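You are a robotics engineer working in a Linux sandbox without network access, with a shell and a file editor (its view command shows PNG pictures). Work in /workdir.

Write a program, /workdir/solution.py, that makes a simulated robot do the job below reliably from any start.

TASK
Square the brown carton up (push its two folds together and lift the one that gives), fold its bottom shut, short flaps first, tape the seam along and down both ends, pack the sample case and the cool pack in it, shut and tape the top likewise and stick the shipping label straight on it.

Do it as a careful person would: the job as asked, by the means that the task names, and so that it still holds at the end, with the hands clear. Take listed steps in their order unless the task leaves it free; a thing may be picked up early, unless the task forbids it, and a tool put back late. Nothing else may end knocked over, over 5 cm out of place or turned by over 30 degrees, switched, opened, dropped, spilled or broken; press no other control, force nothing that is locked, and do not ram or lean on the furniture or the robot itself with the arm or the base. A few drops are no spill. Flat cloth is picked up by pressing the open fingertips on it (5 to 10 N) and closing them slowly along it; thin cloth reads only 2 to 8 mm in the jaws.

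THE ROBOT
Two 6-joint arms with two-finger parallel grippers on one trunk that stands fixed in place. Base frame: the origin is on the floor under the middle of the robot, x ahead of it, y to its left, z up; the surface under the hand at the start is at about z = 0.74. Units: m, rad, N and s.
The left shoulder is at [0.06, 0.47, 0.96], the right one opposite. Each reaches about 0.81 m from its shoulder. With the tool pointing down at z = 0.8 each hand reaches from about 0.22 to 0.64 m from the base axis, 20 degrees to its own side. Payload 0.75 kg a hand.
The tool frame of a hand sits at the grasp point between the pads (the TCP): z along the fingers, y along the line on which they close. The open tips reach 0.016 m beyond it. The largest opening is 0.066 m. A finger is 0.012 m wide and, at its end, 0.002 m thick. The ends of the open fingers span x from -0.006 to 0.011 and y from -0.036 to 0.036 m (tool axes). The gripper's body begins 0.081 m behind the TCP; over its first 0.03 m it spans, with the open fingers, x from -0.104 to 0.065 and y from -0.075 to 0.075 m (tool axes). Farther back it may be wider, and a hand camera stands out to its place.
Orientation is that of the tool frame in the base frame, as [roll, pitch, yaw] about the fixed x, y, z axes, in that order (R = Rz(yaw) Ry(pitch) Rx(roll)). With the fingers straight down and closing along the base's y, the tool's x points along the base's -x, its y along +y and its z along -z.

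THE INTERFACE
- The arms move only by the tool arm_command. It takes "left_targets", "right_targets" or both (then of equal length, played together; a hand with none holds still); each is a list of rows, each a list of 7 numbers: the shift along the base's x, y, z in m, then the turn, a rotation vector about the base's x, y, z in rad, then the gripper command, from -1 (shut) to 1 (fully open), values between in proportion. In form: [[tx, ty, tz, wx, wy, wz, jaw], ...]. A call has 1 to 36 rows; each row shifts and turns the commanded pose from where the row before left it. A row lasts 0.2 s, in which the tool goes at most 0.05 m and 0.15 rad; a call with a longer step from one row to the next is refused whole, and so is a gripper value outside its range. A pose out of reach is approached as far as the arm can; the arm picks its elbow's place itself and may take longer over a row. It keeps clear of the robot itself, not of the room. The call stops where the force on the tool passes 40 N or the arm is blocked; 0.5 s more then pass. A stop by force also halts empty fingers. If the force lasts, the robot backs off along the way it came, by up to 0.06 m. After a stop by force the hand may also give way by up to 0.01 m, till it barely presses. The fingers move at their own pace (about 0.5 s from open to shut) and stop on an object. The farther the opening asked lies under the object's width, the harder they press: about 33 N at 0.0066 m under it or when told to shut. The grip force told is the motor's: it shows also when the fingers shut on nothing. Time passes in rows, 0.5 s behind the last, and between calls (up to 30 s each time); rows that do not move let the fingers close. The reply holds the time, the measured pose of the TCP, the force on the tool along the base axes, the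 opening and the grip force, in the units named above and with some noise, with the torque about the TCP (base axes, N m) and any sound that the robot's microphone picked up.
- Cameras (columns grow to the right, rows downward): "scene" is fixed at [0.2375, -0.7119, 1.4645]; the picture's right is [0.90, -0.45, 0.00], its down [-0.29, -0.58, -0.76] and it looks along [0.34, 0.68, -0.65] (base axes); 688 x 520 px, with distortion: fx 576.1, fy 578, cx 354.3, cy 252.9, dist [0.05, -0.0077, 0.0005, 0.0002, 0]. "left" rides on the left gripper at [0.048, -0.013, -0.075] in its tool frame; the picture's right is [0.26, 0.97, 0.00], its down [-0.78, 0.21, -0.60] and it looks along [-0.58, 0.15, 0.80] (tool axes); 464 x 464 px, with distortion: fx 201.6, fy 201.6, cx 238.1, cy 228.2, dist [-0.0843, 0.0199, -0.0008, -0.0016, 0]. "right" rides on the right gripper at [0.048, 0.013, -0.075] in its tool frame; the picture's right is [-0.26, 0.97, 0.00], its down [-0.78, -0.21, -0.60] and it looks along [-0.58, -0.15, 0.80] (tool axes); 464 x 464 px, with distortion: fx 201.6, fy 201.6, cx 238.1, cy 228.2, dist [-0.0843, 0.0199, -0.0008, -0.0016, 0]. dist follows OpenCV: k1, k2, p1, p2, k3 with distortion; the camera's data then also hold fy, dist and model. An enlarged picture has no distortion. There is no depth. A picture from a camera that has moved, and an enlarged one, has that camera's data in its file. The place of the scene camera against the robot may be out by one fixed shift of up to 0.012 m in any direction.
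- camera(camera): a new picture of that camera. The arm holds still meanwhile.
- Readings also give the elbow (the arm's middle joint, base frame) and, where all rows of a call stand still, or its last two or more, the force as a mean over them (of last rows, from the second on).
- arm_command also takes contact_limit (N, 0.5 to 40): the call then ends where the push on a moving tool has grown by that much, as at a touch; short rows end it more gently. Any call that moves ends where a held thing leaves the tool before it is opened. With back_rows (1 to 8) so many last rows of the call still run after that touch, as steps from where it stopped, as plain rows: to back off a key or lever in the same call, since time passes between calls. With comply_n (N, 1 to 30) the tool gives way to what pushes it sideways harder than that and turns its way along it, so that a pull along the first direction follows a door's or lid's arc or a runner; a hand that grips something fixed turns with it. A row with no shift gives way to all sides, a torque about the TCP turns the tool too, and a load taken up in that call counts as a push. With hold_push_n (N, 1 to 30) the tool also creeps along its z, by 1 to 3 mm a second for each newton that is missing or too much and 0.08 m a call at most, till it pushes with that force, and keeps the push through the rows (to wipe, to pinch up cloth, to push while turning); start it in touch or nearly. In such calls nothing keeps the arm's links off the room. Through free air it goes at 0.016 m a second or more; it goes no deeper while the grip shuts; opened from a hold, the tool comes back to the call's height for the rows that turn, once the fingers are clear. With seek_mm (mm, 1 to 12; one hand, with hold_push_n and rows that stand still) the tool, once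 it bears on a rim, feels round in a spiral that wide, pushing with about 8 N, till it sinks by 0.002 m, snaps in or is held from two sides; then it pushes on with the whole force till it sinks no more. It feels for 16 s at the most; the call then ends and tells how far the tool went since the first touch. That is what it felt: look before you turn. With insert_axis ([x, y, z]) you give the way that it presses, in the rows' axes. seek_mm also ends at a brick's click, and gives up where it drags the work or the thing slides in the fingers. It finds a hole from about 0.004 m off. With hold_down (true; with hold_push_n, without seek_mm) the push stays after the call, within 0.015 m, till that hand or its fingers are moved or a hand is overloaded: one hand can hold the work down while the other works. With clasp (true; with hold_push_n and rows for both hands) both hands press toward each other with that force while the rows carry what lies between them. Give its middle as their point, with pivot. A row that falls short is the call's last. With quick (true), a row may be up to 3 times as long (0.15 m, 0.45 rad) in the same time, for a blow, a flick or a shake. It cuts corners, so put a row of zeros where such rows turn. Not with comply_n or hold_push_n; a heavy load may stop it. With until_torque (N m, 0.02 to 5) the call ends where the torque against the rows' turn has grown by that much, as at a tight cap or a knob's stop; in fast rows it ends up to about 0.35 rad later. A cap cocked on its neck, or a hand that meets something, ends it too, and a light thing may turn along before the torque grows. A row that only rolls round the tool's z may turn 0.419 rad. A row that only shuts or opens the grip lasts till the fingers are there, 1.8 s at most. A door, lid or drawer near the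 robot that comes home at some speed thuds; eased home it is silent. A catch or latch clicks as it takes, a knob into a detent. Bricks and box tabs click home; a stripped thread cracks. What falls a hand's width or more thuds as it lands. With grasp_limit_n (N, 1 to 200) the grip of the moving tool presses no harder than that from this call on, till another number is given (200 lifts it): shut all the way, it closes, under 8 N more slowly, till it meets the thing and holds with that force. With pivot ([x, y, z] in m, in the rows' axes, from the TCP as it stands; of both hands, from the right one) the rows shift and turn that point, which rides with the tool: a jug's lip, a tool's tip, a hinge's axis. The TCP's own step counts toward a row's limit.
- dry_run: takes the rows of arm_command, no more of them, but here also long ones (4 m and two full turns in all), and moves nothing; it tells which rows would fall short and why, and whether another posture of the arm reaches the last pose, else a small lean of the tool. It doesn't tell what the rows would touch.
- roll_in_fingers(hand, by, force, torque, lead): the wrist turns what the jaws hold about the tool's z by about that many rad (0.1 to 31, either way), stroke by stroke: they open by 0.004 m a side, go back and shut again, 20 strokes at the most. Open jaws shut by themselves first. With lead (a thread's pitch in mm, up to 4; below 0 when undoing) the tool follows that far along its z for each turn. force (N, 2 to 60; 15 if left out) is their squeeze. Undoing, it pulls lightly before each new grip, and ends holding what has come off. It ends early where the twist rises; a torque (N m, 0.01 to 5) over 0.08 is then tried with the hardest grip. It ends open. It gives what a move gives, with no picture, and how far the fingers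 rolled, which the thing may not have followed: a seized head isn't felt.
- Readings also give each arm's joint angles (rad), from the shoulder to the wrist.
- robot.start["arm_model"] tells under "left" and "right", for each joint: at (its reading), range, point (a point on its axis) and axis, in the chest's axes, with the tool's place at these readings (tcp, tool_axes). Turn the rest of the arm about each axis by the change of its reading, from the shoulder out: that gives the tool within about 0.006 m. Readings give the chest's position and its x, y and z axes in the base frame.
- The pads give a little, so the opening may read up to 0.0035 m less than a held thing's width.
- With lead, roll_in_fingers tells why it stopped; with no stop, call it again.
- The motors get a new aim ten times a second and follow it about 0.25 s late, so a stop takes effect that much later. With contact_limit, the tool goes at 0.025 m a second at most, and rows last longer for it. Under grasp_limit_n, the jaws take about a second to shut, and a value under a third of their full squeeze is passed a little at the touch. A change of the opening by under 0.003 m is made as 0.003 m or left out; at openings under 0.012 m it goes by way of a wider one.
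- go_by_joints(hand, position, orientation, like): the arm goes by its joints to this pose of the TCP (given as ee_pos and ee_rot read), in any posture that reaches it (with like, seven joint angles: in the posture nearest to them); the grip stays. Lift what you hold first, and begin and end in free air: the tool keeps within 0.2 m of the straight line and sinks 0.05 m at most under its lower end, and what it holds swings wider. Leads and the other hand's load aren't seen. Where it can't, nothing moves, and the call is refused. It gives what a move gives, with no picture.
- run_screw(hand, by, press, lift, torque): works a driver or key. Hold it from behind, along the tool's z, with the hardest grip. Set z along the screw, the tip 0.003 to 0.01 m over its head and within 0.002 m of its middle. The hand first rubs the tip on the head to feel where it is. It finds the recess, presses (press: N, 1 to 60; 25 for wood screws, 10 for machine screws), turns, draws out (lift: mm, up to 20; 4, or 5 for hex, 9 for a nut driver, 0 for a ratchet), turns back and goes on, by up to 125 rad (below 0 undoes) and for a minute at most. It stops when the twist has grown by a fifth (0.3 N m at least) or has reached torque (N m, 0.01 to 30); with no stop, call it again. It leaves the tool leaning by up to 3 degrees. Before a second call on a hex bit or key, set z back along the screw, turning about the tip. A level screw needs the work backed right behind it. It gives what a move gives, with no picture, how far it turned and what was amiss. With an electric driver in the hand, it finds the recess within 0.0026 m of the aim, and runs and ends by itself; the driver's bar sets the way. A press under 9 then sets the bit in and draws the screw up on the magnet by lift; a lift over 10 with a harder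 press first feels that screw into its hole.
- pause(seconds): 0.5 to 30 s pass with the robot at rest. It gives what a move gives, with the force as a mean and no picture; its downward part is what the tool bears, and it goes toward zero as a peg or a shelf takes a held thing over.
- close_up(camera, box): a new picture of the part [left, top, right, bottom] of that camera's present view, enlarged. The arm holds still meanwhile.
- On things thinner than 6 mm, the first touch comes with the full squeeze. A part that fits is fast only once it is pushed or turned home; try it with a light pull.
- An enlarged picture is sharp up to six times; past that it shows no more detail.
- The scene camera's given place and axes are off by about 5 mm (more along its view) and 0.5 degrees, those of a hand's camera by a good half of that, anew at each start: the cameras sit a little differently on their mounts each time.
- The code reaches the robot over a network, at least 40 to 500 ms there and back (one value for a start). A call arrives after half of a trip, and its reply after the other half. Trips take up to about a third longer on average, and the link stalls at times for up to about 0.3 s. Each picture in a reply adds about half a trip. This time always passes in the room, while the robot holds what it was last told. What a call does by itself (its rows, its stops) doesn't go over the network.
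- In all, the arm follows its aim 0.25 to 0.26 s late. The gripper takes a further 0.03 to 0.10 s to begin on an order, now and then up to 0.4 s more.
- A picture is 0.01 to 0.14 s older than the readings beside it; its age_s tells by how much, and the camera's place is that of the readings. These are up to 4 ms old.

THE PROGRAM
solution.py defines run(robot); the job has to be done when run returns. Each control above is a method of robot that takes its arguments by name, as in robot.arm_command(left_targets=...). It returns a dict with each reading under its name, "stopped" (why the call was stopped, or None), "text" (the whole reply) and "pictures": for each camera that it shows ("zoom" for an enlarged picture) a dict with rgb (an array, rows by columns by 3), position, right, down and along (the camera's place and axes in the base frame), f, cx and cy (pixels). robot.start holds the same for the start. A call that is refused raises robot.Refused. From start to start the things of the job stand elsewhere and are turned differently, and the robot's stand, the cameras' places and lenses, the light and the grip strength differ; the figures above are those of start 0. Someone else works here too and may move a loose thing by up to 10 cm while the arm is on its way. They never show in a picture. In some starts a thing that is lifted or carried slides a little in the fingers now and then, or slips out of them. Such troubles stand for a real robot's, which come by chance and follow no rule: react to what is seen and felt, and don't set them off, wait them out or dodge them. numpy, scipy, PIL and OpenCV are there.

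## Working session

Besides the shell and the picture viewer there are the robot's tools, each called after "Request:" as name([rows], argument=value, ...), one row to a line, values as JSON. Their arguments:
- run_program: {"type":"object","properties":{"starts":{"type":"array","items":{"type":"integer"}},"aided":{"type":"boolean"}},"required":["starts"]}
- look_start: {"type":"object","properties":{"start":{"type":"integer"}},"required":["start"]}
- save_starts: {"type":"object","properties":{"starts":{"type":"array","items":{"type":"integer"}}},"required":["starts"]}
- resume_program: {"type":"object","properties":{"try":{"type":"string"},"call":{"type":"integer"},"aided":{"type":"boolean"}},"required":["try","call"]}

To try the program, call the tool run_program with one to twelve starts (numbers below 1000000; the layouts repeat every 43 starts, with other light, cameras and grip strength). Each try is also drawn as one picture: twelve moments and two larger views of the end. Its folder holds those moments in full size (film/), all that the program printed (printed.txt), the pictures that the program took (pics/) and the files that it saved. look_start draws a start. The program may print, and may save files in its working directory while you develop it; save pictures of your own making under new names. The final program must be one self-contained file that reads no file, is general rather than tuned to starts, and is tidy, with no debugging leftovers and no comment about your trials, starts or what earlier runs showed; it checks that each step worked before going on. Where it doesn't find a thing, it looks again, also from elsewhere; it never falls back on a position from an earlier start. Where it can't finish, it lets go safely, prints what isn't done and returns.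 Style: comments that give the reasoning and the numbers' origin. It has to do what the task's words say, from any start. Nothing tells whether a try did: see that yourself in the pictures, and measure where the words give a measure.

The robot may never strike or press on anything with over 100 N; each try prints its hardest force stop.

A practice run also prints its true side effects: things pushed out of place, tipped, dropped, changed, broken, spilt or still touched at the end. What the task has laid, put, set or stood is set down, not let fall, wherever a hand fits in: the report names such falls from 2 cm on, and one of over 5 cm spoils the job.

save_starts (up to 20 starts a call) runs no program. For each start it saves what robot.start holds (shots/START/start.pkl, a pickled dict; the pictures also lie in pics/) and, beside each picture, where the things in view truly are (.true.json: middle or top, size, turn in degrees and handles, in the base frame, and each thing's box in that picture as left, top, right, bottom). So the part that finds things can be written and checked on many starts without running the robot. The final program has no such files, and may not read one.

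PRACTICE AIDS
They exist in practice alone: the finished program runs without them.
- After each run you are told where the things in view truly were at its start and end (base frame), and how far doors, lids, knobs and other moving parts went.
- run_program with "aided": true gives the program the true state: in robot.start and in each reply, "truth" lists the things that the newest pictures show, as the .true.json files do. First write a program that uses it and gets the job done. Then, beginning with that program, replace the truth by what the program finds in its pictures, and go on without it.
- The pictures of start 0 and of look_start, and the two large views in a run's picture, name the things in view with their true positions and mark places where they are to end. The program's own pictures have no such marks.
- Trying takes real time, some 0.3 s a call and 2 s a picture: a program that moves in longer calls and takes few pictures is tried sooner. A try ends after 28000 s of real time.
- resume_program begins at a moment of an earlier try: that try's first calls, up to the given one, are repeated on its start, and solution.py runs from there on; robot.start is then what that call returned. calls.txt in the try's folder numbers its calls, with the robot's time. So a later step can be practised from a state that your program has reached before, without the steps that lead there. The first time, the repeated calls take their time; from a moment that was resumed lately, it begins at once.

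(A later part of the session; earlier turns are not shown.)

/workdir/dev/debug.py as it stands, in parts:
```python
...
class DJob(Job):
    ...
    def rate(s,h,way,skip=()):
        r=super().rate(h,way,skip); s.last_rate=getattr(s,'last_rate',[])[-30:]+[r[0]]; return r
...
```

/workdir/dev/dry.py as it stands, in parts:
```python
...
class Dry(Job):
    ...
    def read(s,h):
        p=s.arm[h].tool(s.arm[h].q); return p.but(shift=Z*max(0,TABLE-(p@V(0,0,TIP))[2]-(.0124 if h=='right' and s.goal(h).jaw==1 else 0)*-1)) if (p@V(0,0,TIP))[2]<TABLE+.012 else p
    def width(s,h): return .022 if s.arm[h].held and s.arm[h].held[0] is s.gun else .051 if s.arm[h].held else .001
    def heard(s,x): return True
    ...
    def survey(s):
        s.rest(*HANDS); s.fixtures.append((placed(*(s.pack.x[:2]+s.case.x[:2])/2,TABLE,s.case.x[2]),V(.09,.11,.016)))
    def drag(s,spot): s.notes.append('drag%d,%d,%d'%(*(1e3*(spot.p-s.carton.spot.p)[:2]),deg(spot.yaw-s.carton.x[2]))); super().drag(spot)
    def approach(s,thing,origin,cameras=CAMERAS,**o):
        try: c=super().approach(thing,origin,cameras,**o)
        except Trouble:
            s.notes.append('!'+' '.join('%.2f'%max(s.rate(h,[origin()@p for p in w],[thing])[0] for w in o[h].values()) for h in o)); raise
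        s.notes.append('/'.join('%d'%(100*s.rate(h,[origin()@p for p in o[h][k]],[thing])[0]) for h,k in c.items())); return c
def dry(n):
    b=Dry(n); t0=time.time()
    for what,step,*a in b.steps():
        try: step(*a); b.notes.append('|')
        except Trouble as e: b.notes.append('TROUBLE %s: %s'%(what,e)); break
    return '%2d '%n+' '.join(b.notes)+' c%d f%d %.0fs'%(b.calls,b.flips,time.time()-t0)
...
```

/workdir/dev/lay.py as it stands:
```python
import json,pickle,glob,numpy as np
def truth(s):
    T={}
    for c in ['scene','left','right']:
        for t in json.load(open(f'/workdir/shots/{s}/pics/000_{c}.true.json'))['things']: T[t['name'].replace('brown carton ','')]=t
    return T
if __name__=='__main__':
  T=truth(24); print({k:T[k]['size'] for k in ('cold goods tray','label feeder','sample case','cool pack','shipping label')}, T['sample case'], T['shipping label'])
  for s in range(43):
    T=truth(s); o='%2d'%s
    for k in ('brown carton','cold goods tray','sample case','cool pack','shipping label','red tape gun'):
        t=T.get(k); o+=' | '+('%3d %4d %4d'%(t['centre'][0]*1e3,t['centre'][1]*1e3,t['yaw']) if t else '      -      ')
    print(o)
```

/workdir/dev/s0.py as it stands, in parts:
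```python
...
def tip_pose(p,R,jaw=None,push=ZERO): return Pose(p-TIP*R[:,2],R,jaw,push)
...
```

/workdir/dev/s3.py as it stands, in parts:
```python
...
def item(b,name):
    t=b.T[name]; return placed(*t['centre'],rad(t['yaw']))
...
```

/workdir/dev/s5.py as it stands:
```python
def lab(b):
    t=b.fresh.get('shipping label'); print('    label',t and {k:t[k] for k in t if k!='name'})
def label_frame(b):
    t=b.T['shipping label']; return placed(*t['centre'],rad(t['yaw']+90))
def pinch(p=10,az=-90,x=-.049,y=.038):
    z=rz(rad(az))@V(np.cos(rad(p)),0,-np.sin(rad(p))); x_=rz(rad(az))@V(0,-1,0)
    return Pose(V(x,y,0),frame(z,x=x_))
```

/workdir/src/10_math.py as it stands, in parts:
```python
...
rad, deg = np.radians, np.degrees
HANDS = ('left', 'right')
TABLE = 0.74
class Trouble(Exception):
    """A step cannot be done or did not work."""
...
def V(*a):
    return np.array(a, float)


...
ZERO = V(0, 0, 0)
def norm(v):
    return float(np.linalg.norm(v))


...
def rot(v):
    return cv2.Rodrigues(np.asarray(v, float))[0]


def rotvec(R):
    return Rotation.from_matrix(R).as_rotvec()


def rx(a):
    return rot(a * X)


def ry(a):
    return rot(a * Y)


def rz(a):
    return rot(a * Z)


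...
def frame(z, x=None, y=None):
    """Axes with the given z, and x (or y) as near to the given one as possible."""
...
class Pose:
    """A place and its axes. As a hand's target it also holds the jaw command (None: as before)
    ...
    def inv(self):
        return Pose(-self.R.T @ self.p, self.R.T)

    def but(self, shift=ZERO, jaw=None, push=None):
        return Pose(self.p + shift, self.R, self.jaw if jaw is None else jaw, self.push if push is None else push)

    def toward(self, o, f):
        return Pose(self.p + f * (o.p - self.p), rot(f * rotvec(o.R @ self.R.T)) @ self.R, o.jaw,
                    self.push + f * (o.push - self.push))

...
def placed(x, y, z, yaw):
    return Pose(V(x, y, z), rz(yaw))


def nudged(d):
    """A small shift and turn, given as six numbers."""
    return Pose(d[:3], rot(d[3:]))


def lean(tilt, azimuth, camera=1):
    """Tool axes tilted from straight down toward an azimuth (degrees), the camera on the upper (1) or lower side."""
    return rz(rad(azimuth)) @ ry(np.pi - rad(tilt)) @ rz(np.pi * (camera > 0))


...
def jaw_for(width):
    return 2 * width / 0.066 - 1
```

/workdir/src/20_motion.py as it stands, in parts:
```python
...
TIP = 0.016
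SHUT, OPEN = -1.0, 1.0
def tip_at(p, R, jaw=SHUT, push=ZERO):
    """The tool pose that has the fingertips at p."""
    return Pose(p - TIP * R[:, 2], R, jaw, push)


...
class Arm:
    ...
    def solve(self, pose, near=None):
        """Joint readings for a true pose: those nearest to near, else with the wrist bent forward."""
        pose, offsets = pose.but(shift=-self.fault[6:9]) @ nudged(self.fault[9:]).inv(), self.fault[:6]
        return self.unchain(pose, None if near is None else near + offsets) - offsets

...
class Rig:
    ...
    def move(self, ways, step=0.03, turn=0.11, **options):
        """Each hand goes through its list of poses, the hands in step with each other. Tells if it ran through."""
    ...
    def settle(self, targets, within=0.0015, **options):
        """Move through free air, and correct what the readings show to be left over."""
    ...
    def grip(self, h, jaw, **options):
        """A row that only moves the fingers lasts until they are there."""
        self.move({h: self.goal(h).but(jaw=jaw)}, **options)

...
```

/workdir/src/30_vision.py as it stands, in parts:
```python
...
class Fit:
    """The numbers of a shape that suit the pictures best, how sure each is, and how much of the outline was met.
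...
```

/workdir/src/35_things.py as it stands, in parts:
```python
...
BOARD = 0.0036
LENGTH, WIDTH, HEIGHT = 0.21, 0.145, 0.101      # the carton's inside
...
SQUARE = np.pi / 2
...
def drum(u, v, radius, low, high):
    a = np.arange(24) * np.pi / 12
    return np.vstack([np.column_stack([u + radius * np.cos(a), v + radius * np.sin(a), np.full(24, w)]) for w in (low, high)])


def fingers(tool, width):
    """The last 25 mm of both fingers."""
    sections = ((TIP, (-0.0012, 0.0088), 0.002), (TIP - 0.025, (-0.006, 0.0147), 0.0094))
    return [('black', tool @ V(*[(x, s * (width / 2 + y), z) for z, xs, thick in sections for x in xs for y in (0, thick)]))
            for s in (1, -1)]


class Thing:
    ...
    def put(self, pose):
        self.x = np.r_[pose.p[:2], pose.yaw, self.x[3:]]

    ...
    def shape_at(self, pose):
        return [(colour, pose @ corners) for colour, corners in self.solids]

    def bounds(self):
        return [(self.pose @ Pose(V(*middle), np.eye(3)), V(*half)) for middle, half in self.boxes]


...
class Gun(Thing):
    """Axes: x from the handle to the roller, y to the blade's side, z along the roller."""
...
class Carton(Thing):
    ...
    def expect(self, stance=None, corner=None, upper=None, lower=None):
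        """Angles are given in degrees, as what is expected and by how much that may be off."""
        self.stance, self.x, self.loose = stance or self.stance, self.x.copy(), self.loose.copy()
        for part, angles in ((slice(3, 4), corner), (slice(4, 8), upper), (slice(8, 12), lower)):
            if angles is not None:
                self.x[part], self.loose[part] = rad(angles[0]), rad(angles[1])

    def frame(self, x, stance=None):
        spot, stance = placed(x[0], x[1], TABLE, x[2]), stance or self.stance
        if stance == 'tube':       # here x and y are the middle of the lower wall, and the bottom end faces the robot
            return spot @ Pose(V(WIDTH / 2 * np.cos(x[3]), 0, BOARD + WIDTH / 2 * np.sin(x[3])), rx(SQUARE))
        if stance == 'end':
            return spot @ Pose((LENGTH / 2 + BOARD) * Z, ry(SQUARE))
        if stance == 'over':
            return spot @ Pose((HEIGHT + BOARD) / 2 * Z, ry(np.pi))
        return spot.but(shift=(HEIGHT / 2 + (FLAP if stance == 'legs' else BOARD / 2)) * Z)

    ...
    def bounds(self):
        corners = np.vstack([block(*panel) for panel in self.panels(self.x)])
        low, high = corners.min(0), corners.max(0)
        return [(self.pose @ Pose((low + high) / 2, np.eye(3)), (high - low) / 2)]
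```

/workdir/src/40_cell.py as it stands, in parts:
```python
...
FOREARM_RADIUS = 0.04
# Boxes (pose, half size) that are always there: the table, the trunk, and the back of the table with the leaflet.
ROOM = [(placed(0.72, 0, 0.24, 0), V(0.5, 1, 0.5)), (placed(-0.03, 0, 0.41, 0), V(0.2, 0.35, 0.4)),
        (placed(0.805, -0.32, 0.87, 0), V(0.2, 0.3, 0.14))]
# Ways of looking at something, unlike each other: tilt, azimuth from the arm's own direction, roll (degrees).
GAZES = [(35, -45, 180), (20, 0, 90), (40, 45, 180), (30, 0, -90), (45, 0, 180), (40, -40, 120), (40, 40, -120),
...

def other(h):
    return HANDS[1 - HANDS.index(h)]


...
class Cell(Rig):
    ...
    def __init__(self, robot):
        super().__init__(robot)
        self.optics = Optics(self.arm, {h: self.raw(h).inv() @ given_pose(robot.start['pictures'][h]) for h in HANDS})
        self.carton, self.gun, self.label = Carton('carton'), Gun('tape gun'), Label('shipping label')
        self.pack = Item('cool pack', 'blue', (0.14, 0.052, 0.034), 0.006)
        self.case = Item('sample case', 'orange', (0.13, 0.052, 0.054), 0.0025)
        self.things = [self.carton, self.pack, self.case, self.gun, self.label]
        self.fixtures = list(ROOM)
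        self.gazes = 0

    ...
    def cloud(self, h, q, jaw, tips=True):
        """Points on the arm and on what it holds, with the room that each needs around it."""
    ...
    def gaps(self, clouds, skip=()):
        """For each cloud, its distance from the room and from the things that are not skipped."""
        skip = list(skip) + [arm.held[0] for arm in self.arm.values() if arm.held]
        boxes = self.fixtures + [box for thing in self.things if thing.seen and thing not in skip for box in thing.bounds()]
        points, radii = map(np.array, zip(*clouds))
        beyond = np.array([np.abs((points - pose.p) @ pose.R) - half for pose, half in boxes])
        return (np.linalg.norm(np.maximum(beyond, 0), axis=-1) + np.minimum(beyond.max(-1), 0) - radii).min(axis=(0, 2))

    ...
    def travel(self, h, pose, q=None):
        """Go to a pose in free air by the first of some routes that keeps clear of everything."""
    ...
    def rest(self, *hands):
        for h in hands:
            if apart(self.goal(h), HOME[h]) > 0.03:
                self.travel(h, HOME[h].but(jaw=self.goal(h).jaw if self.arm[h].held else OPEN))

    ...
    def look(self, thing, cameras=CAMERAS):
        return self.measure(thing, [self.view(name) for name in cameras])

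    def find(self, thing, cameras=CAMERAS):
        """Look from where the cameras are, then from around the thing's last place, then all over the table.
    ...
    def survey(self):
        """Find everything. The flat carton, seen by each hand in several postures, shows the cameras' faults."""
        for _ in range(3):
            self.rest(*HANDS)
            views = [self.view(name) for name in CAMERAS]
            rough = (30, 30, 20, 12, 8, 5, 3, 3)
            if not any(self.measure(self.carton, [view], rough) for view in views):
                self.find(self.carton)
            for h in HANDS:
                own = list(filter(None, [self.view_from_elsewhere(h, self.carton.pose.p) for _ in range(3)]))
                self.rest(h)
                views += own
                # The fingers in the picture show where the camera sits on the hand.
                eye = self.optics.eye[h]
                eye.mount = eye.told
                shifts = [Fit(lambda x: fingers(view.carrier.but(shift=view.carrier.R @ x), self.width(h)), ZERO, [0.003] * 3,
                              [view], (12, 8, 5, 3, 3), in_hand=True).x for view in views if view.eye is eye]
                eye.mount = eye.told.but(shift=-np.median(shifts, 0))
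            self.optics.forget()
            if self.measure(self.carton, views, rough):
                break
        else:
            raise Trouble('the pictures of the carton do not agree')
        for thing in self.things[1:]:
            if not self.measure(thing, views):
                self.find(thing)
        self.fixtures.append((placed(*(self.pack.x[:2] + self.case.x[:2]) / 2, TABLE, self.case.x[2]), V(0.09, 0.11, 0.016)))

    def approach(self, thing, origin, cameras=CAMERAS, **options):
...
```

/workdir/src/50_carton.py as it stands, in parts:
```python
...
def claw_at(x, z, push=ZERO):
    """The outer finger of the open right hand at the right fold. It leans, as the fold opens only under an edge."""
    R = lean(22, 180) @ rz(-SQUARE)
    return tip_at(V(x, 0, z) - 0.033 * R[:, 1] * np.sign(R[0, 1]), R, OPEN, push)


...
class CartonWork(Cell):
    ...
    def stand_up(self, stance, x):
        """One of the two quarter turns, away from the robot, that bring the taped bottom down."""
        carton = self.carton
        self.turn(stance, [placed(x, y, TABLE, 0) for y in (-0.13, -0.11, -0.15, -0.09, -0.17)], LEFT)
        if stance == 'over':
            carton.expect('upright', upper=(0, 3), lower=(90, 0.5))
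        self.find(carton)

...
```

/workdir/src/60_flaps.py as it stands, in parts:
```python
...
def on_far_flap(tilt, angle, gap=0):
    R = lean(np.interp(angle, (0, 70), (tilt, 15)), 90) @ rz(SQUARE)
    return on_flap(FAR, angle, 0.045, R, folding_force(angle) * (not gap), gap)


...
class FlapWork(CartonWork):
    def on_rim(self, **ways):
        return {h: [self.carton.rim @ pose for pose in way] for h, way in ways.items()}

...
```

```bash
cd /workdir
cat > src/65_packing.py <<'E'
# ---------------------------------------------------------------- packing

# The left hand cannot reach into the carton and the right one not the tray, so things change hands on the table here.
RELAY = V(0.275, -0.11)
FLOOR = HEIGHT - 0.0065         # below the rim


class Packing(FlapWork):

    def hold(self, h, thing, grasp, weight=2.0, middle=ZERO, point=ZERO):
        arm = self.arm[h]
        arm.held, arm.load, arm.point = (thing, grasp), (weight, grasp.inv() @ middle), grasp.inv() @ point

    def release(self, h, width):
        arm = self.arm[h]
        arm.held, arm.load, arm.point = None, (0.0, ZERO), TIP * Z
        self.grip(h, jaw_for(width))

    def measure_held(self, h, spread):
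        """See how the thing in a hand has slid and turned. spread: how far it may have, in the tool's axes."""
        arm, view = self.arm[h], self.view(h)
        thing, grasp = arm.held
        fit = Fit(lambda d: thing.shape_at(view.carrier @ nudged(d) @ grasp.inv()), np.zeros(6), spread, [view],
                  (40, 30, 20, 12, 8, 5, 3), in_hand=True)
        if fit.share >= 0.5:
            grasp = grasp @ nudged(fit.x).inv()
            arm.held, arm.point = (thing, grasp), nudged(fit.x) @ arm.point
        return fit.share >= 0.5

    def carry(self, h, item, grasps, goal, approach, opening):
        """Take an item by one of the grasps, either way round, and set it down at the goal, coming from that far above."""
        def holding():
            if not 2 * item.half[1] - 0.006 < self.width(h) < 2 * item.half[1] + 0.004:
                self.release(h, 0.066)
                raise Trouble('the %s is not in the %s hand' % (item.name, h))

        above, options = goal.but(shift=approach * goal.R[:, 2]), {}
        for (k, grasp), turn in product(enumerate(grasps), (0, np.pi)):
            take = placed(0, 0, 0, turn) @ grasp.but(jaw=OPEN)
            options[k, turn] = [take.but(shift=0.08 * Z), take]
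            if self.rate(h, [above @ grasp, goal @ grasp], [item, self.carton])[0] < 0:
                del options[k, turn]
        if not options:
            raise Trouble('the %s hand does not reach where the %s is to go' % (h, item.name))
        k, turn = self.approach(item, lambda: item.pose, (h,), **{h: options})[h]
        item.x[2] += turn
        take = item.pose @ grasps[k].but(jaw=OPEN)
        self.settle({h: take.but(shift=0.035 * Z)})
        self.settle({h: take}, step=0.01)
        self.grip(h, SHUT, grasp_limit_n=20)
        holding()
        self.hold(h, item, grasps[k].but(jaw=SHUT))
        self.move({h: take.but(shift=0.035 * Z, jaw=SHUT)}, step=0.015)
        holding()
        self.travel(h, above @ self.arm[h].held[1], self.rate(h, [above @ grasps[k], goal @ grasps[k]], [self.carton])[1])
        holding()
        self.measure_held(h, (0.006, 0.0005, 0.006, 0.01, 0.15, 0.01))
        grasp = self.arm[h].held[1]
        self.settle({h: [above @ grasp, above.toward(goal, 1 - 0.02 / approach) @ grasp]}, step=0.015)
        self.move({h: goal @ grasp}, step=0.005)
        holding()
        self.release(h, opening)
        self.move({h: above.but(shift=0.03 * goal.R[:, 2]) @ grasp.but(jaw=jaw_for(opening))}, step=0.02)

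    def relay(self, item):
        goal = placed(*RELAY, TABLE + item.half[2], -SQUARE)
        self.rest('right')
        self.carry('left', item, [Pose((item.half[2] - 0.008) * Z, lean(tilt, 0, side)) for side in (-1, 1) for tilt in (25, 35, 45)],
                   goal, 0.04, 0.066)
        item.put(goal)
        item.x[3] = TABLE
        self.rest('left')

    def stow(self, item, x, y, roll):
        """With a roll the hand leans away from the wall that the item goes next to."""
        self.find(self.carton)
        goal = self.carton.rim @ Pose(V(x, y, item.half[2] + item.half[1] * np.sin(rad(roll)) - FLOOR), rx(rad(roll)))
        self.carry('right', item, [Pose((item.half[2] - 0.002) * Z, lean(0, 0, -1))], goal, 0.185, 0.06)
        item.put(goal)
        item.x[3] = self.carton.rim.p[2] - FLOOR
        self.look(item, ('right',))
        self.things.remove(item)


E
cat > src/70_tape.py <<'E'
# ---------------------------------------------------------------- taping
# The gun stands on its edge in the plane of the seam and is drawn toward the robot: up the far wall, along the top,
# down the near wall. Its slope is the angle of the handle from the upright, toward the far end.

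GUN_GRASP = Pose(V(-0.042, -0.017, -0.008), lean(0, 0, -1), SHUT)
GUN_SLIP = (0.005, 0.0005, 0.003, 0.02, 0.1, 0.12)
WALL = LENGTH / 2 + BOARD + 0.0124      # where the roller's axis is when it touches a short wall


def standing_up(lying):
    """Poses that stand the gun on its edge while its nose rests on the table. Lifted flat, it pivots in the fingers."""
    nose, roller = Gun.roller - 0.029 * Z, drum(*Gun.roller[:2], 0.012, -0.029, 0.026)
    poses = [Pose(lying @ nose - R @ nose, R) for f in np.linspace(0, 1, 7) for R in [lying.R @ ry(rad(30 * f)) @ rx(SQUARE * f)]]
    return [pose.but(shift=(TABLE - (pose @ roller)[:, 2].min()) * Z) for pose in poses]


class Taping(Packing):

    def hold_gun(self, grasp, lifted):
        self.hold('right', self.gun, grasp, 3.0 if lifted else 2.0, 0.03 * X if lifted else grasp.p, Gun.roller)

    def take_gun(self):
        gun, take = self.gun, GUN_GRASP.but(jaw=jaw_for(0.05))
        self.approach(gun, lambda: gun.pose, ('right',), right={
            0: [take.but(shift=0.1 * Z), take] + [gun.pose.inv() @ pose @ GUN_GRASP for pose in standing_up(gun.pose)[::2]]})
        self.settle(dict(right=[gun.pose @ take.but(shift=0.04 * Z), gun.pose @ take]), step=0.02)
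        self.grip('right', SHUT, grasp_limit_n=200)
        if not 0.017 < self.width('right') < 0.026:
            raise Trouble('the handle of the tape gun is not between the fingers')
        self.hold_gun(GUN_GRASP, False)
        self.move(dict(right=[pose @ GUN_GRASP for pose in standing_up(gun.pose)]), step=0.02, turn=0.08)
        self.hold_gun(GUN_GRASP, True)
        self.move(dict(right=self.goal('right').but(shift=0.1 * Z)))
        self.measure_held('right', GUN_SLIP)

    def return_gun(self):
        gun, poses = self.gun, standing_up(self.gun.pose)[::-1]

        def way():
            return [pose @ self.arm['right'].held[1] for pose in [poses[0].but(shift=0.1 * Z)] + poses]

        self.travel('right', way()[0], self.rate('right', way())[1])
        self.measure_held('right', GUN_SLIP)
        way = way()
        self.settle(dict(right=way[1].but(shift=0.02 * Z)))
        self.move(dict(right=way[1]), step=0.005)
        self.hold_gun(self.arm['right'].held[1], False)
        self.move(dict(right=way[2:]), step=0.02, turn=0.08)
        self.release('right', 0.055)
        self.move(dict(right=self.goal('right').but(shift=0.1 * Z)))
        self.find(gun, ('right',))

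    def gun_at(self, x, z, slope, push=(0, 0), twist=0):
        """The tool's pose for the roller's axis at (x, z) from the rim. The handle gives in the fingers, so against
        a wall the hand twists on by some degrees. It makes up for a slip by turning only in the gun's plane."""
        grasp, rim = self.arm['right'].held[1], self.carton.rim
        seam = placed(*(rim @ V(x, 0, z)), np.clip(rim.yaw, rad(-5), 0))
        gun = ry(-rad(slope)) @ np.column_stack([-Z, X, -Y])
        R = seam.R @ gun @ rz(rotvec(grasp.R @ GUN_GRASP.R.T)[2]) @ GUN_GRASP.R
        return Pose(seam.p - R @ (grasp.inv() @ Gun.roller), rot(seam.R @ Y * rad(twist)) @ R, SHUT, seam.R @ V(push[0], 0, push[1]))

    def run_tape(self):
        carton, at = self.carton, self.gun_at
        tilt = 48 if carton.stance == 'legs' else 42

        def straddle(z, force=0, back=0):
            return tip_at(V(-0.078, 0, z + 0.006 * np.sin(rad(tilt))), lean(tilt, -28), OPEN, V(back, 0, -force))

        def beside(z, force=0, y=0.03):
            return tip_at(V(0.02, y, z + 0.0045), lean(48, -75, -1), SHUT, -force * Z)

        def go(step, **ways):
            if not self.move({**ways, **self.on_rim(**{h: ways[h] for h in ways if h == 'left'})}, step=step, turn=0.06):
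                raise Trouble('the tape gun is caught')

        # With a finger on each, the left hand holds the long flaps shut and the carton in its place.
        self.approach(carton, lambda: carton.rim, ('scene', 'left'), left={0: [straddle(0.1), straddle(0)]})
        self.settle(self.on_rim(left=[straddle(0.055)]))
        go(0.005, left=[straddle(z, force) for z, force in ((0.025, 3), (0.012, 6), (0.003, 8), (0.002, 14))])
        if self.read('left').p[2] > self.goal('left').p[2] + 0.008:
            raise Trouble('the long flaps do not shut')
        carton.expect(upper=(90, 1))
        self.look(carton, ('scene', 'left'))
        way = [at(0.15, 0.03, -10), at(0.14, -0.05, -10), at(WALL, -0.05, -10, twist=20), at(WALL, 0, -10, twist=20), at(0.1, 0.014, -3),
               at(-0.035, 0.014, 5), at(-0.1, 0.014, 47), at(-0.125, -0.06, 55, twist=-20), at(-WALL, -0.06, 28)]
        self.travel('right', way[0], self.rate('right', way, [carton])[1])
        self.settle(dict(right=[at(0.145, -0.06, -10), at(0.133, -0.05, -10)]), step=0.015)
        self.measure_held('right', GUN_SLIP)
        twist = np.interp(self.reply['right_gripper_force'], (20, 26, 33), (17, 10, 5))
        go(0.005, right=[at(WALL, -0.05, -10), at(WALL, -0.05, -10, (-4, 0), twist)], left=[straddle(0.002, 14), straddle(0.002, 14, 3)])
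        go(0.005, right=[at(WALL, 0.001, -10, (-4, 0), twist + 2)])
        # The roller cannot climb round an edge under load, so it is lifted round.
        go(0.005, right=[at(WALL, 0.003, -10), at(WALL, 0.02, -5)], left=[straddle(0.002, 14)])
        self.measure_held('right', GUN_SLIP)
        self.settle(dict(right=at(0.1, 0.02, -3)))
        go(0.004, right=[at(0.1, 0.014, -3), at(0.098, 0.014, -3, (-1, -7))])
        go(0.008, right=[at(0.07, 0.014, 5, (0, -7)), at(-0.035, 0.014, 5, (0, -7))])
        # The tape holds the flaps now; the left hand makes way and holds the carton from the side.
        self.move(self.on_rim(left=[straddle(0.002), straddle(0.04), straddle(0.08).but(shift=0.14 * Y, jaw=SHUT)]))
        go(0.008, right=[at(-0.07, 0.014, 25, (0, -7)), at(-0.095, 0.014, 40, (0, -6), -twist / 2)])
        way = self.on_rim(left=[beside(0.08, y=0.12), beside(0.02), beside(0)])['left']
        self.travel('left', way[0], self.rate('left', way, [carton])[1])
        self.settle(dict(left=way[1]))
        go(0.005, left=[beside(0.002), beside(0.002, 16)])
        go(0.004, right=[at(-0.104, 0.014, 40, (0, -6), -twist / 2)])
        go(0.005, right=[at(-0.106, 0.018, 43), at(-0.13, 0.016, 55)])
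        self.measure_held('right', GUN_SLIP)
        go(0.005, right=[at(-0.128, -0.005, 55), at(-WALL, -0.007, 55), at(-WALL, -0.008, 55, (4, 0), -twist)])
        go(0.005, right=[at(-WALL, -0.06, 55, (4, 0), -twist)])
        # Raising the handle brings the blade against the wall.
        for slope in (42, 36, 30, 25, 20):
            if not self.heard('snap'):
                go(0.03, right=[at(-WALL, -0.06, slope, (3, 0), 2 - twist)])
        self.move(dict(right=[at(-0.15, -0.05, 30), at(-0.15, 0.1, 25)]), step=0.015)
        self.move(self.on_rim(left=[beside(0.002), beside(0.03), beside(0.1, y=0.15)]))


E
cat > src/75_label.py <<'E'
# ---------------------------------------------------------------- the label

def label_pinch(pitch, azimuth):
    """The left fingers above and below the label's near left corner, which overhangs the feeder."""
    return Pose(V(-0.049, 0.038, 0), lean(90 - pitch, azimuth) @ rz(SQUARE), SHUT)


class Labelling(Taping):

    def peel_label(self):
        label = self.label

        def way(pitch, azimuth):
            pinch = label_pinch(pitch, azimuth).but(jaw=jaw_for(0.03))
            back = pinch.but(shift=-0.04 * pinch.R[:, 2])
            return [back.but(shift=0.06 * Z), back, pinch] + [
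                pinch.but(shift=V(x, 0, z), jaw=SHUT) for x, z in ((-0.005, 0.012), (-0.015, 0.03), (-0.03, 0.07), (-0.04, 0.11))]

        pitch, self.azimuth = self.approach(label, lambda: label.pose, ('scene', 'left'), left={
            (p, a): way(p, a) for a in (-75, -60, -45, -30) for p in (10, 16, 22)})['left']
        way = [label.pose @ pose for pose in way(pitch, self.azimuth)]
        self.settle(dict(left=way[1]))
        self.settle(dict(left=way[2]), step=0.01)
        self.grip('left', SHUT, grasp_limit_n=20)
        self.move(dict(left=way[3:]), step=0.006)

    def stick_label(self):
        carton, pinch = self.carton, label_pinch(4, self.azimuth)
        self.find(carton)
        place = carton.rim @ placed(0, 0.02, BOARD / 2, 0)

        def held(x, z):
            return place @ pinch.but(shift=V(x, 0, z))

        def dab(x, y, z, force=0):
            return place @ tip_at(V(x, y, z + 0.002), lean(30, 90), SHUT, -force * Z)

        self.travel('left', held(0.013, 0.09), self.rate('left', [held(0.013, 0.09), held(0, 0.014)], [carton])[1])
        self.settle(dict(left=held(0.013, 0.05)))
        # The far end droops and lands first; drawing back as the hand sinks lays the rest without a buckle.
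        self.move(dict(left=[held(0.012, 0.036), held(0.005, 0.025), held(0.001, 0.014)]), step=0.004)
        self.travel('right', dab(0.045, 0, 0.06), self.rate('right', [dab(0.045, 0, 0.06), dab(0.045, 0, 0), dab(-0.045, 0, 0)], [carton])[1])
        self.settle(dict(right=dab(0.045, 0, 0.015)))
        self.move(dict(right=[dab(0.045, 0, 0), dab(0.045, 0, 0, 6)]), step=0.005)
        self.grip('left', jaw_for(0.012))
        pose = self.goal('left')
        self.move(dict(left=[pose.but(shift=-0.05 * pose.R[:, 2]), pose.but(shift=0.05 * Z - 0.1 * pose.R[:, 2])]), step=0.008)
        # Stroking would drag the carton along, so the label is dabbed down strip by strip.
        self.move(dict(right=[dab(x, 0, z, force) for x in np.linspace(0.045, -0.05, 7)
                              for z, force in ((0.008, 0), (0, 0), (0, 6), (0, 0), (0.008, 0))][3:] + [dab(-0.05, -0.05, 0.08)]), step=0.008)


E
cat > src/85_job.py <<'E'
class Job(Labelling):
    def steps(self):
        tape = [('take gun', self.take_gun), ('tape', self.run_tape), ('return gun', self.return_gun)]
        return [('find the things', self.survey), ('square the carton', self.square), ('turn it bottom up', self.bottom_up),
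                ('place it', self.to_bench, -3), ('splay', self.splay), ('fold the bottom shut', self.close, False), *tape,
                ('tip', self.stand_up, 'end', 0.42), ('stand up', self.stand_up, 'over', 0.47), ('splay', self.splay),
                ('relay pack', self.relay, self.pack), ('stow pack', self.stow, self.pack, 0, 0.04, 15),
                ('relay case', self.relay, self.case), ('stow case', self.stow, self.case, -0.025, -0.018, 0),
                ('place it', self.to_bench, 0), ('fold the top shut', self.close, True), *tape,
                ('peel', self.peel_label), ('stick', self.stick_label), ('rest', self.rest, *HANDS)]
E
python3 - <<'E'
exec(open('/workdir/dev/lib.py').read())
exec(open('/workdir/dev/s0.py').read()); exec(open('/workdir/dev/s5.py').read())
print(pinch(10,-75).R, label_pinch(10,-75).R)
t=rad(22); print(frame(V(-np.sin(t),0,-np.cos(t)),x=-Y), claw_at(0,0).R, claw_at(0,0).p, tip_pose(-.033*V(np.cos(t),0,-np.sin(t)),frame(V(-np.sin(t),0,-np.cos(t)),x=-Y)).p)
print(frame(V(0,np.sin(rad(15)),-np.cos(rad(15))),x=-X), on_far_flap(15,0).R)
E
```

```text
[[-0.9659 -0.0449  0.2549]
 [-0.2588  0.1677 -0.9513]
 [-0.     -0.9848 -0.1736]] [[-0.9659 -0.0449  0.2549]
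 [-0.2588  0.1677 -0.9513]
 [ 0.     -0.9848 -0.1736]]
[[ 0.     -0.9272 -0.3746]
 [-1.      0.      0.    ]
 [ 0.      0.3746 -0.9272]] [[-0.     -0.9272 -0.3746]
 [-1.      0.      0.    ]
 [-0.      0.3746 -0.9272]] [-0.0246  0.      0.0272] [-0.0246 -0.      0.0272]
[[-1.      0.      0.    ]
 [-0.      0.9659  0.2588]
 [ 0.      0.2588 -0.9659]] [[ 1.      0.      0.    ]
 [ 0.     -0.9659  0.2588]
 [ 0.     -0.2588 -0.9659]]
```

```bash
cd /workdir; sed -i 's/(tilt, 15)), 90) @ rz(SQUARE)/(tilt, 15)), 90) @ rz(-SQUARE)/' src/60_flaps.py; export OMP_NUM_THREADS=1 OPENBLAS_NUM_THREADS=1; python3 dev/dry.py 24 17 4 21 2>&1 | tail -20
```

```text
24 | drag-17,-20,0 25 12/7 | 25/25 | 25 | 8/25 | 15/22 25/25 | 25 TROUBLE take gun: the handle of the tape gun is not between the fingers c129 f4 9s
17 | drag-46,0,34 25 15/14 | 17/13 | 25 | 8/25 | 15/22 25/25 | 25 TROUBLE take gun: the handle of the tape gun is not between the fingers c127 f2 4s
 4 | drag-101,19,5 25 13/25 | 12/25 | 25 | 8/25 | 15/22 25/25 | 1 TROUBLE take gun: the handle of the tape gun is not between the fingers c127 f2 2s
21 | drag-18,-19,22 25 6/8 | 10/15 | 25 | 8/25 | 15/22 25/25 | 6 TROUBLE take gun: the handle of the tape gun is not between the fingers c124 f0 10s
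```

```bash
cd /workdir; python3 - <<'E'
p='dev/dry.py'; s=open(p).read()
s=s.replace("def width(s,h): return .022 if s.arm[h].held and s.arm[h].held[0] is s.gun else .051 if s.arm[h].held else .001","def width(s,h): return .022 if getattr(s,'last',None) is s.gun else .051")
s=s.replace("        try: c=super().approach","        s.last=thing\n        try: c=super().approach")
s=s.replace("    def drag(s,spot)","""    def travel(s,h,pose,q=None):
        if q is not None and abs(getattr(s,'rated',.25))<.1 and sys._getframe(1).f_code.co_name!='approach': s.notes.append('(%d)'%(100*s.rated))
        super().travel(h,pose,q)
    def rate(s,*a):
        r=super().rate(*a); s.rated=r[0]; return r
    def drag(s,spot)""").replace("abs(getattr(s,'rated',.25))<.1","getattr(s,'rated',.25)<.1")
open(p,'w').write(s)
E
export OMP_NUM_THREADS=1 OPENBLAS_NUM_THREADS=1; python3 dev/dry.py 24 17 4 21 2>&1 | tail -20
```

```text
24 | drag-17,-20,0 25 12/7 | 25/25 | 25 | 8/25 | 15/22 25/25 | 25 | 11 (-19) TROUBLE tape: there is no free way for the right hand c139 f4 11s
17 | drag-46,0,34 25 15/14 | 17/13 | 25 | 8/25 | 15/22 25/25 | 25 | 11 (-19) TROUBLE tape: there is no free way for the right hand c137 f2 5s
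 4 | drag-101,19,5 25 13/25 | 12/25 | 25 | 8/25 | 15/22 25/25 | 1 | 11 (-19) TROUBLE tape: there is no free way for the right hand c137 f2 4s
21 | drag-18,-19,22 25 6/8 | 10/15 | 25 | 8/25 | 15/22 25/25 | 6 | 11 (-19) TROUBLE tape: there is no free way for the right hand c134 f0 12s
```

```bash
cd /workdir; cat >> dev/dry.py <<'E'
def explain(b,h,way,skip=()):
    m,q=Job.rate(b,h,way,skip); arm=b.arm[h]; print('rate %.2f'%m)
    for p in way:
        q=arm.solve(p,q); P,r=b.cloud(h,q,-1 if p.jaw is None else p.jaw,False); names=['table','trunk','back','tray'][:len(b.fixtures)]; boxes=list(b.fixtures)
        for t in b.things:
            for x in t.bounds(): boxes.append(x); names.append(t.name)
        g=[]
        for K,half in boxes:
            d=np.abs((P-K.p)@K.R)-half; d=np.linalg.norm(np.maximum(d,0),axis=1)+np.minimum(d.max(1),0)-r; g.append((d.min(),d.argmin()))
        print(np.round(p.p,3),np.round(q,2),[(names[k],int(1e3*g[k][0]),int(g[k][1])) for k in np.argsort([x[0] for x in g])[:2]])
def upto(n,i):
    b=Dry(n)
    for what,step,*a in b.steps()[:i]: step(*a)
    return b
E
cat > dev/t11.py <<'E'
__name__='x'; exec(open('/workdir/dev/dry.py').read())
b=upto(17,7); at=b.gun_at; b.carton.expect(upper=(90,1))
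way = [at(0.15, 0.03, -10), at(0.14, -0.05, -10), at(WALL, -0.05, -10, twist=20), at(WALL, 0, -10, twist=20), at(0.1, 0.014, -3),
               at(-0.035, 0.014, 5), at(-0.1, 0.014, 47), at(-0.125, -0.06, 55, twist=-20), at(-WALL, -0.06, 28)]
explain(b,'right',way,[b.carton]); print(b.arm['right'].q)
E
python3 dev/t11.py
```

```text
rate -0.19
[ 0.6   -0.138  1.119] [0.24 0.74 0.9  1.59 1.27 1.67] [('back', 3, 13), ('carton', 122, 3)]
[ 0.59  -0.138  1.039] [0.25 0.77 1.12 1.67 1.28 1.41] [('back', -6, 19), ('carton', 59, 3)]
[ 0.571 -0.137  1.039] [0.26 0.7  1.25 1.69 1.28 1.7 ] [('back', -16, 11), ('carton', 45, 3)]
[ 0.571 -0.137  1.089] [0.26 0.64 1.18 1.65 1.27 1.83] [('back', 24, 11), ('carton', 84, 13)]
[ 0.528 -0.134  1.109] [0.29 0.48 1.39 1.68 1.25 1.3 ] [('back', 61, 13), ('carton', 91, 3)]
[ 0.368 -0.126  1.114] [0.45 0.03 2.05 1.83 1.13 0.92] [('carton', 92, 3), ('back', 188, 11)]
[ 0.174 -0.116  1.078] [ 0.98 -0.36  2.59  2.37  0.83 -0.24] [('carton', 84, 3), ('trunk', 187, 5)]
[ 0.13  -0.114  0.987] [ 1.21 -0.04  2.77  2.81  1.18 -1.18] [('carton', 57, 3), ('trunk', 99, 1)]
[ 0.208 -0.118  1.032] [ 0.84 -0.14  2.6   2.34  1.06 -0.02] [('carton', 35, 13), ('trunk', 131, 5)]
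[-0.6868  0.6777  1.5519  1.2885  1.9162 -0.1847]
```

```bash
cd /workdir; python3 - <<'E'
p='src/40_cell.py'; s=open(p).read()
a=s.index("# Boxes (pose, half size)"); b=s.index("# Ways of looking")
s=s[:a]+'''# Boxes (pose, half size) that are always there: the table and the trunk.
ROOM = [(placed(0.72, 0, 0.24, 0), V(0.5, 1, 0.5)), (placed(-0.03, 0, 0.41, 0), V(0.2, 0.35, 0.4))]
'''+s[b:]
s=s.replace('''def other(h):''','''def leaflet(foot):
    """The room that the leaflet may take up, leaning back from a line along the table."""
    return Pose(V(foot, -0.25, TABLE), ry(rad(26))) @ placed(0.1, 0, 0.15, 0), V(0.1, 0.35, 0.15)


def other(h):''')
s=s.replace("self.fixtures = list(ROOM)","self.fixtures = ROOM + [leaflet(0.6)]")
s=s.replace('''        self.fixtures.append((placed(*(self.pack.x[:2] + self.case.x[:2]) / 2, TABLE, self.case.x[2]), V(0.09, 0.11, 0.016)))
''','''        self.furnish()

    def furnish(self):
        """The tray lies under the two items, and the leaflet stands behind the line of the label feeder."""
        tray = placed(*(self.pack.x[:2] + self.case.x[:2]) / 2, TABLE, self.case.x[2]), V(0.09, 0.11, 0.016)
        self.fixtures = ROOM + [leaflet(max(0.61, self.label.x[0])), tray]
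''')
open(p,'w').write(s)
p='dev/dry.py'; s=open(p).read()
s=s.replace("s.fixtures.append((placed(*(s.pack.x[:2]+s.case.x[:2])/2,TABLE,s.case.x[2]),V(.09,.11,.016)))","s.furnish()"); open(p,'w').write(s)
p='src/70_tape.py'; s=open(p).read()
s=s.replace("way = [at(0.15, 0.03, -10), at(0.14, -0.05, -10),","way = [at(0.145, -0.04, -10).but(shift=-0.1 * Y), at(0.14, -0.05, -10),").replace("[at(0.145, -0.06, -10), at(0.133","[at(0.142, -0.055, -10), at(0.133")
open(p,'w').write(s)
E
export OMP_NUM_THREADS=1 OPENBLAS_NUM_THREADS=1; python3 dev/dry.py 24 17 4 21 2>&1 | tail -20
```

```text
24 | drag-17,-20,0 25 12/7 | 25/25 | 25 | 8/25 | 15/25 25/25 | 25 | 11 | | 20/25 | 9/13 | 19/25 | 25 | 11 | 17 | 11 TROUBLE stow case: there is no free way for the right hand c267 f8 18s
17 | drag-46,0,34 25 15/14 | 15/13 | 25 | 8/25 | 15/25 25/25 | 25 | 11 | | 20/25 | 5/22 | 1/25 | 25 | 11 | 25 | 11 TROUBLE stow case: there is no free way for the right hand c271 f10 8s
 4 | drag-101,19,5 25 13/25 | 12/25 | 25 | 8/25 | 15/25 25/25 | 25 | 11 | | 20/25 | 5/23 | 14/25 | 25 | 11 | 25 | 11 TROUBLE stow case: there is no free way for the right hand c258 f4 12s
21 | drag-18,-19,22 25 6/15 | 10/15 | 25 | 8/25 | 15/25 25/25 | 6 | 11 | (-3) | 10/25 | !-0.12 0.24 TROUBLE stand up: the left hand has no room to get at the carton c178 f3 18s
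```

```bash
cd /workdir; python3 - <<'E'
p='src/35_things.py'; s=open(p).read()
s=s.replace("Pose((LENGTH / 2 + BOARD) * Z, ry(SQUARE))","Pose((LENGTH / 2 + BOARD) * Z, ry(-SQUARE))"); open(p,'w').write(s)
p='src/85_job.py'; s=open(p).read()
s=s.replace("'end', 0.42","'end', 0.38"); open(p,'w').write(s)
p='src/50_carton.py'; s=open(p).read()
s=s.replace("quarter turns, away from the robot,","quarter turns, toward the robot,"); open(p,'w').write(s)
E
cat > dev/t11.py <<'E'
__name__='x'; exec(open('/workdir/dev/dry.py').read())
b=upto(21,8); poses=standing_up(b.gun.pose)[::-1]
explain(b,'right',[pose @ b.arm['right'].held[1] for pose in [poses[0].but(shift=0.1 * Z)] + poses],[b.gun])
b=upto(17,15); item=b.case
try: b.stow(item,-.025,-.018,0)
except Trouble as e:
    print(e); tb=sys.exc_info()[2]
    while tb.tb_next: tb=tb.tb_next
    L=tb.tb_frame.f_locals; print(L['best'][0]); qs=L['best'][1]
    print(np.round(b.gaps([b.cloud('right',q,-1) for q in qs]),3), qs[0], qs[-1], L['pose'].p)
E
python3 dev/t11.py
```

```text
rate -0.04
[ 0.383 -0.646  0.973] [-0.87  0.73  1.45  1.01  2.23 -0.28] [('tape gun', 134, 3), ('tape gun', 146, 1)]
[ 0.383 -0.646  0.873] [-0.87  0.95  1.4   0.91  2.12 -0.46] [('table', 57, 1), ('tape gun', 77, 22)]
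[ 0.375 -0.637  0.863] [-0.83  0.86  1.45  0.72  2.   -0.59] [('table', 68, 1), ('tape gun', 72, 22)]
[ 0.367 -0.626  0.85 ] [-0.78  0.74  1.56  0.56  1.8  -0.7 ] [('tape gun', 63, 22), ('tape gun', 78, 3)]
[ 0.359 -0.616  0.833] [-0.72  0.6   1.72  0.45  1.54 -0.76] [('tape gun', 50, 22), ('tape gun', 70, 3)]
[ 0.352 -0.606  0.813] [-0.64  0.47  1.91  0.35  1.23 -0.76] [('tape gun', 34, 22), ('tape gun', 53, 22)]
[ 0.346 -0.597  0.788] [-0.54  0.38  2.1   0.24  0.88 -0.67] [('tape gun', 13, 22), ('tape gun', 32, 22)]
[ 0.343 -0.591  0.761] [-0.4   0.35  2.27  0.    0.52 -0.37] [('tape gun', -5, 26), ('tape gun', 7, 22)]
there is no free way for the right hand
-0.0253324621887813
[0.011 0.023 0.046 0.059 0.06  0.048 0.036 0.024 0.012 0.001 0.001 0.007 0.014 0.02  0.026 0.033 0.039 0.046 0.052 0.059 0.065 0.072 0.078 0.084 0.091 0.097 0.103 0.109 0.115 0.121 0.105 0.088 0.072
 0.055 0.038 0.021] [1.0324 0.4326 1.7843 0.     0.9247 2.6032] [ 0.6322  0.426   1.2232 -0.      1.4924  0.6322] [ 0.445  -0.188   0.9853]
```

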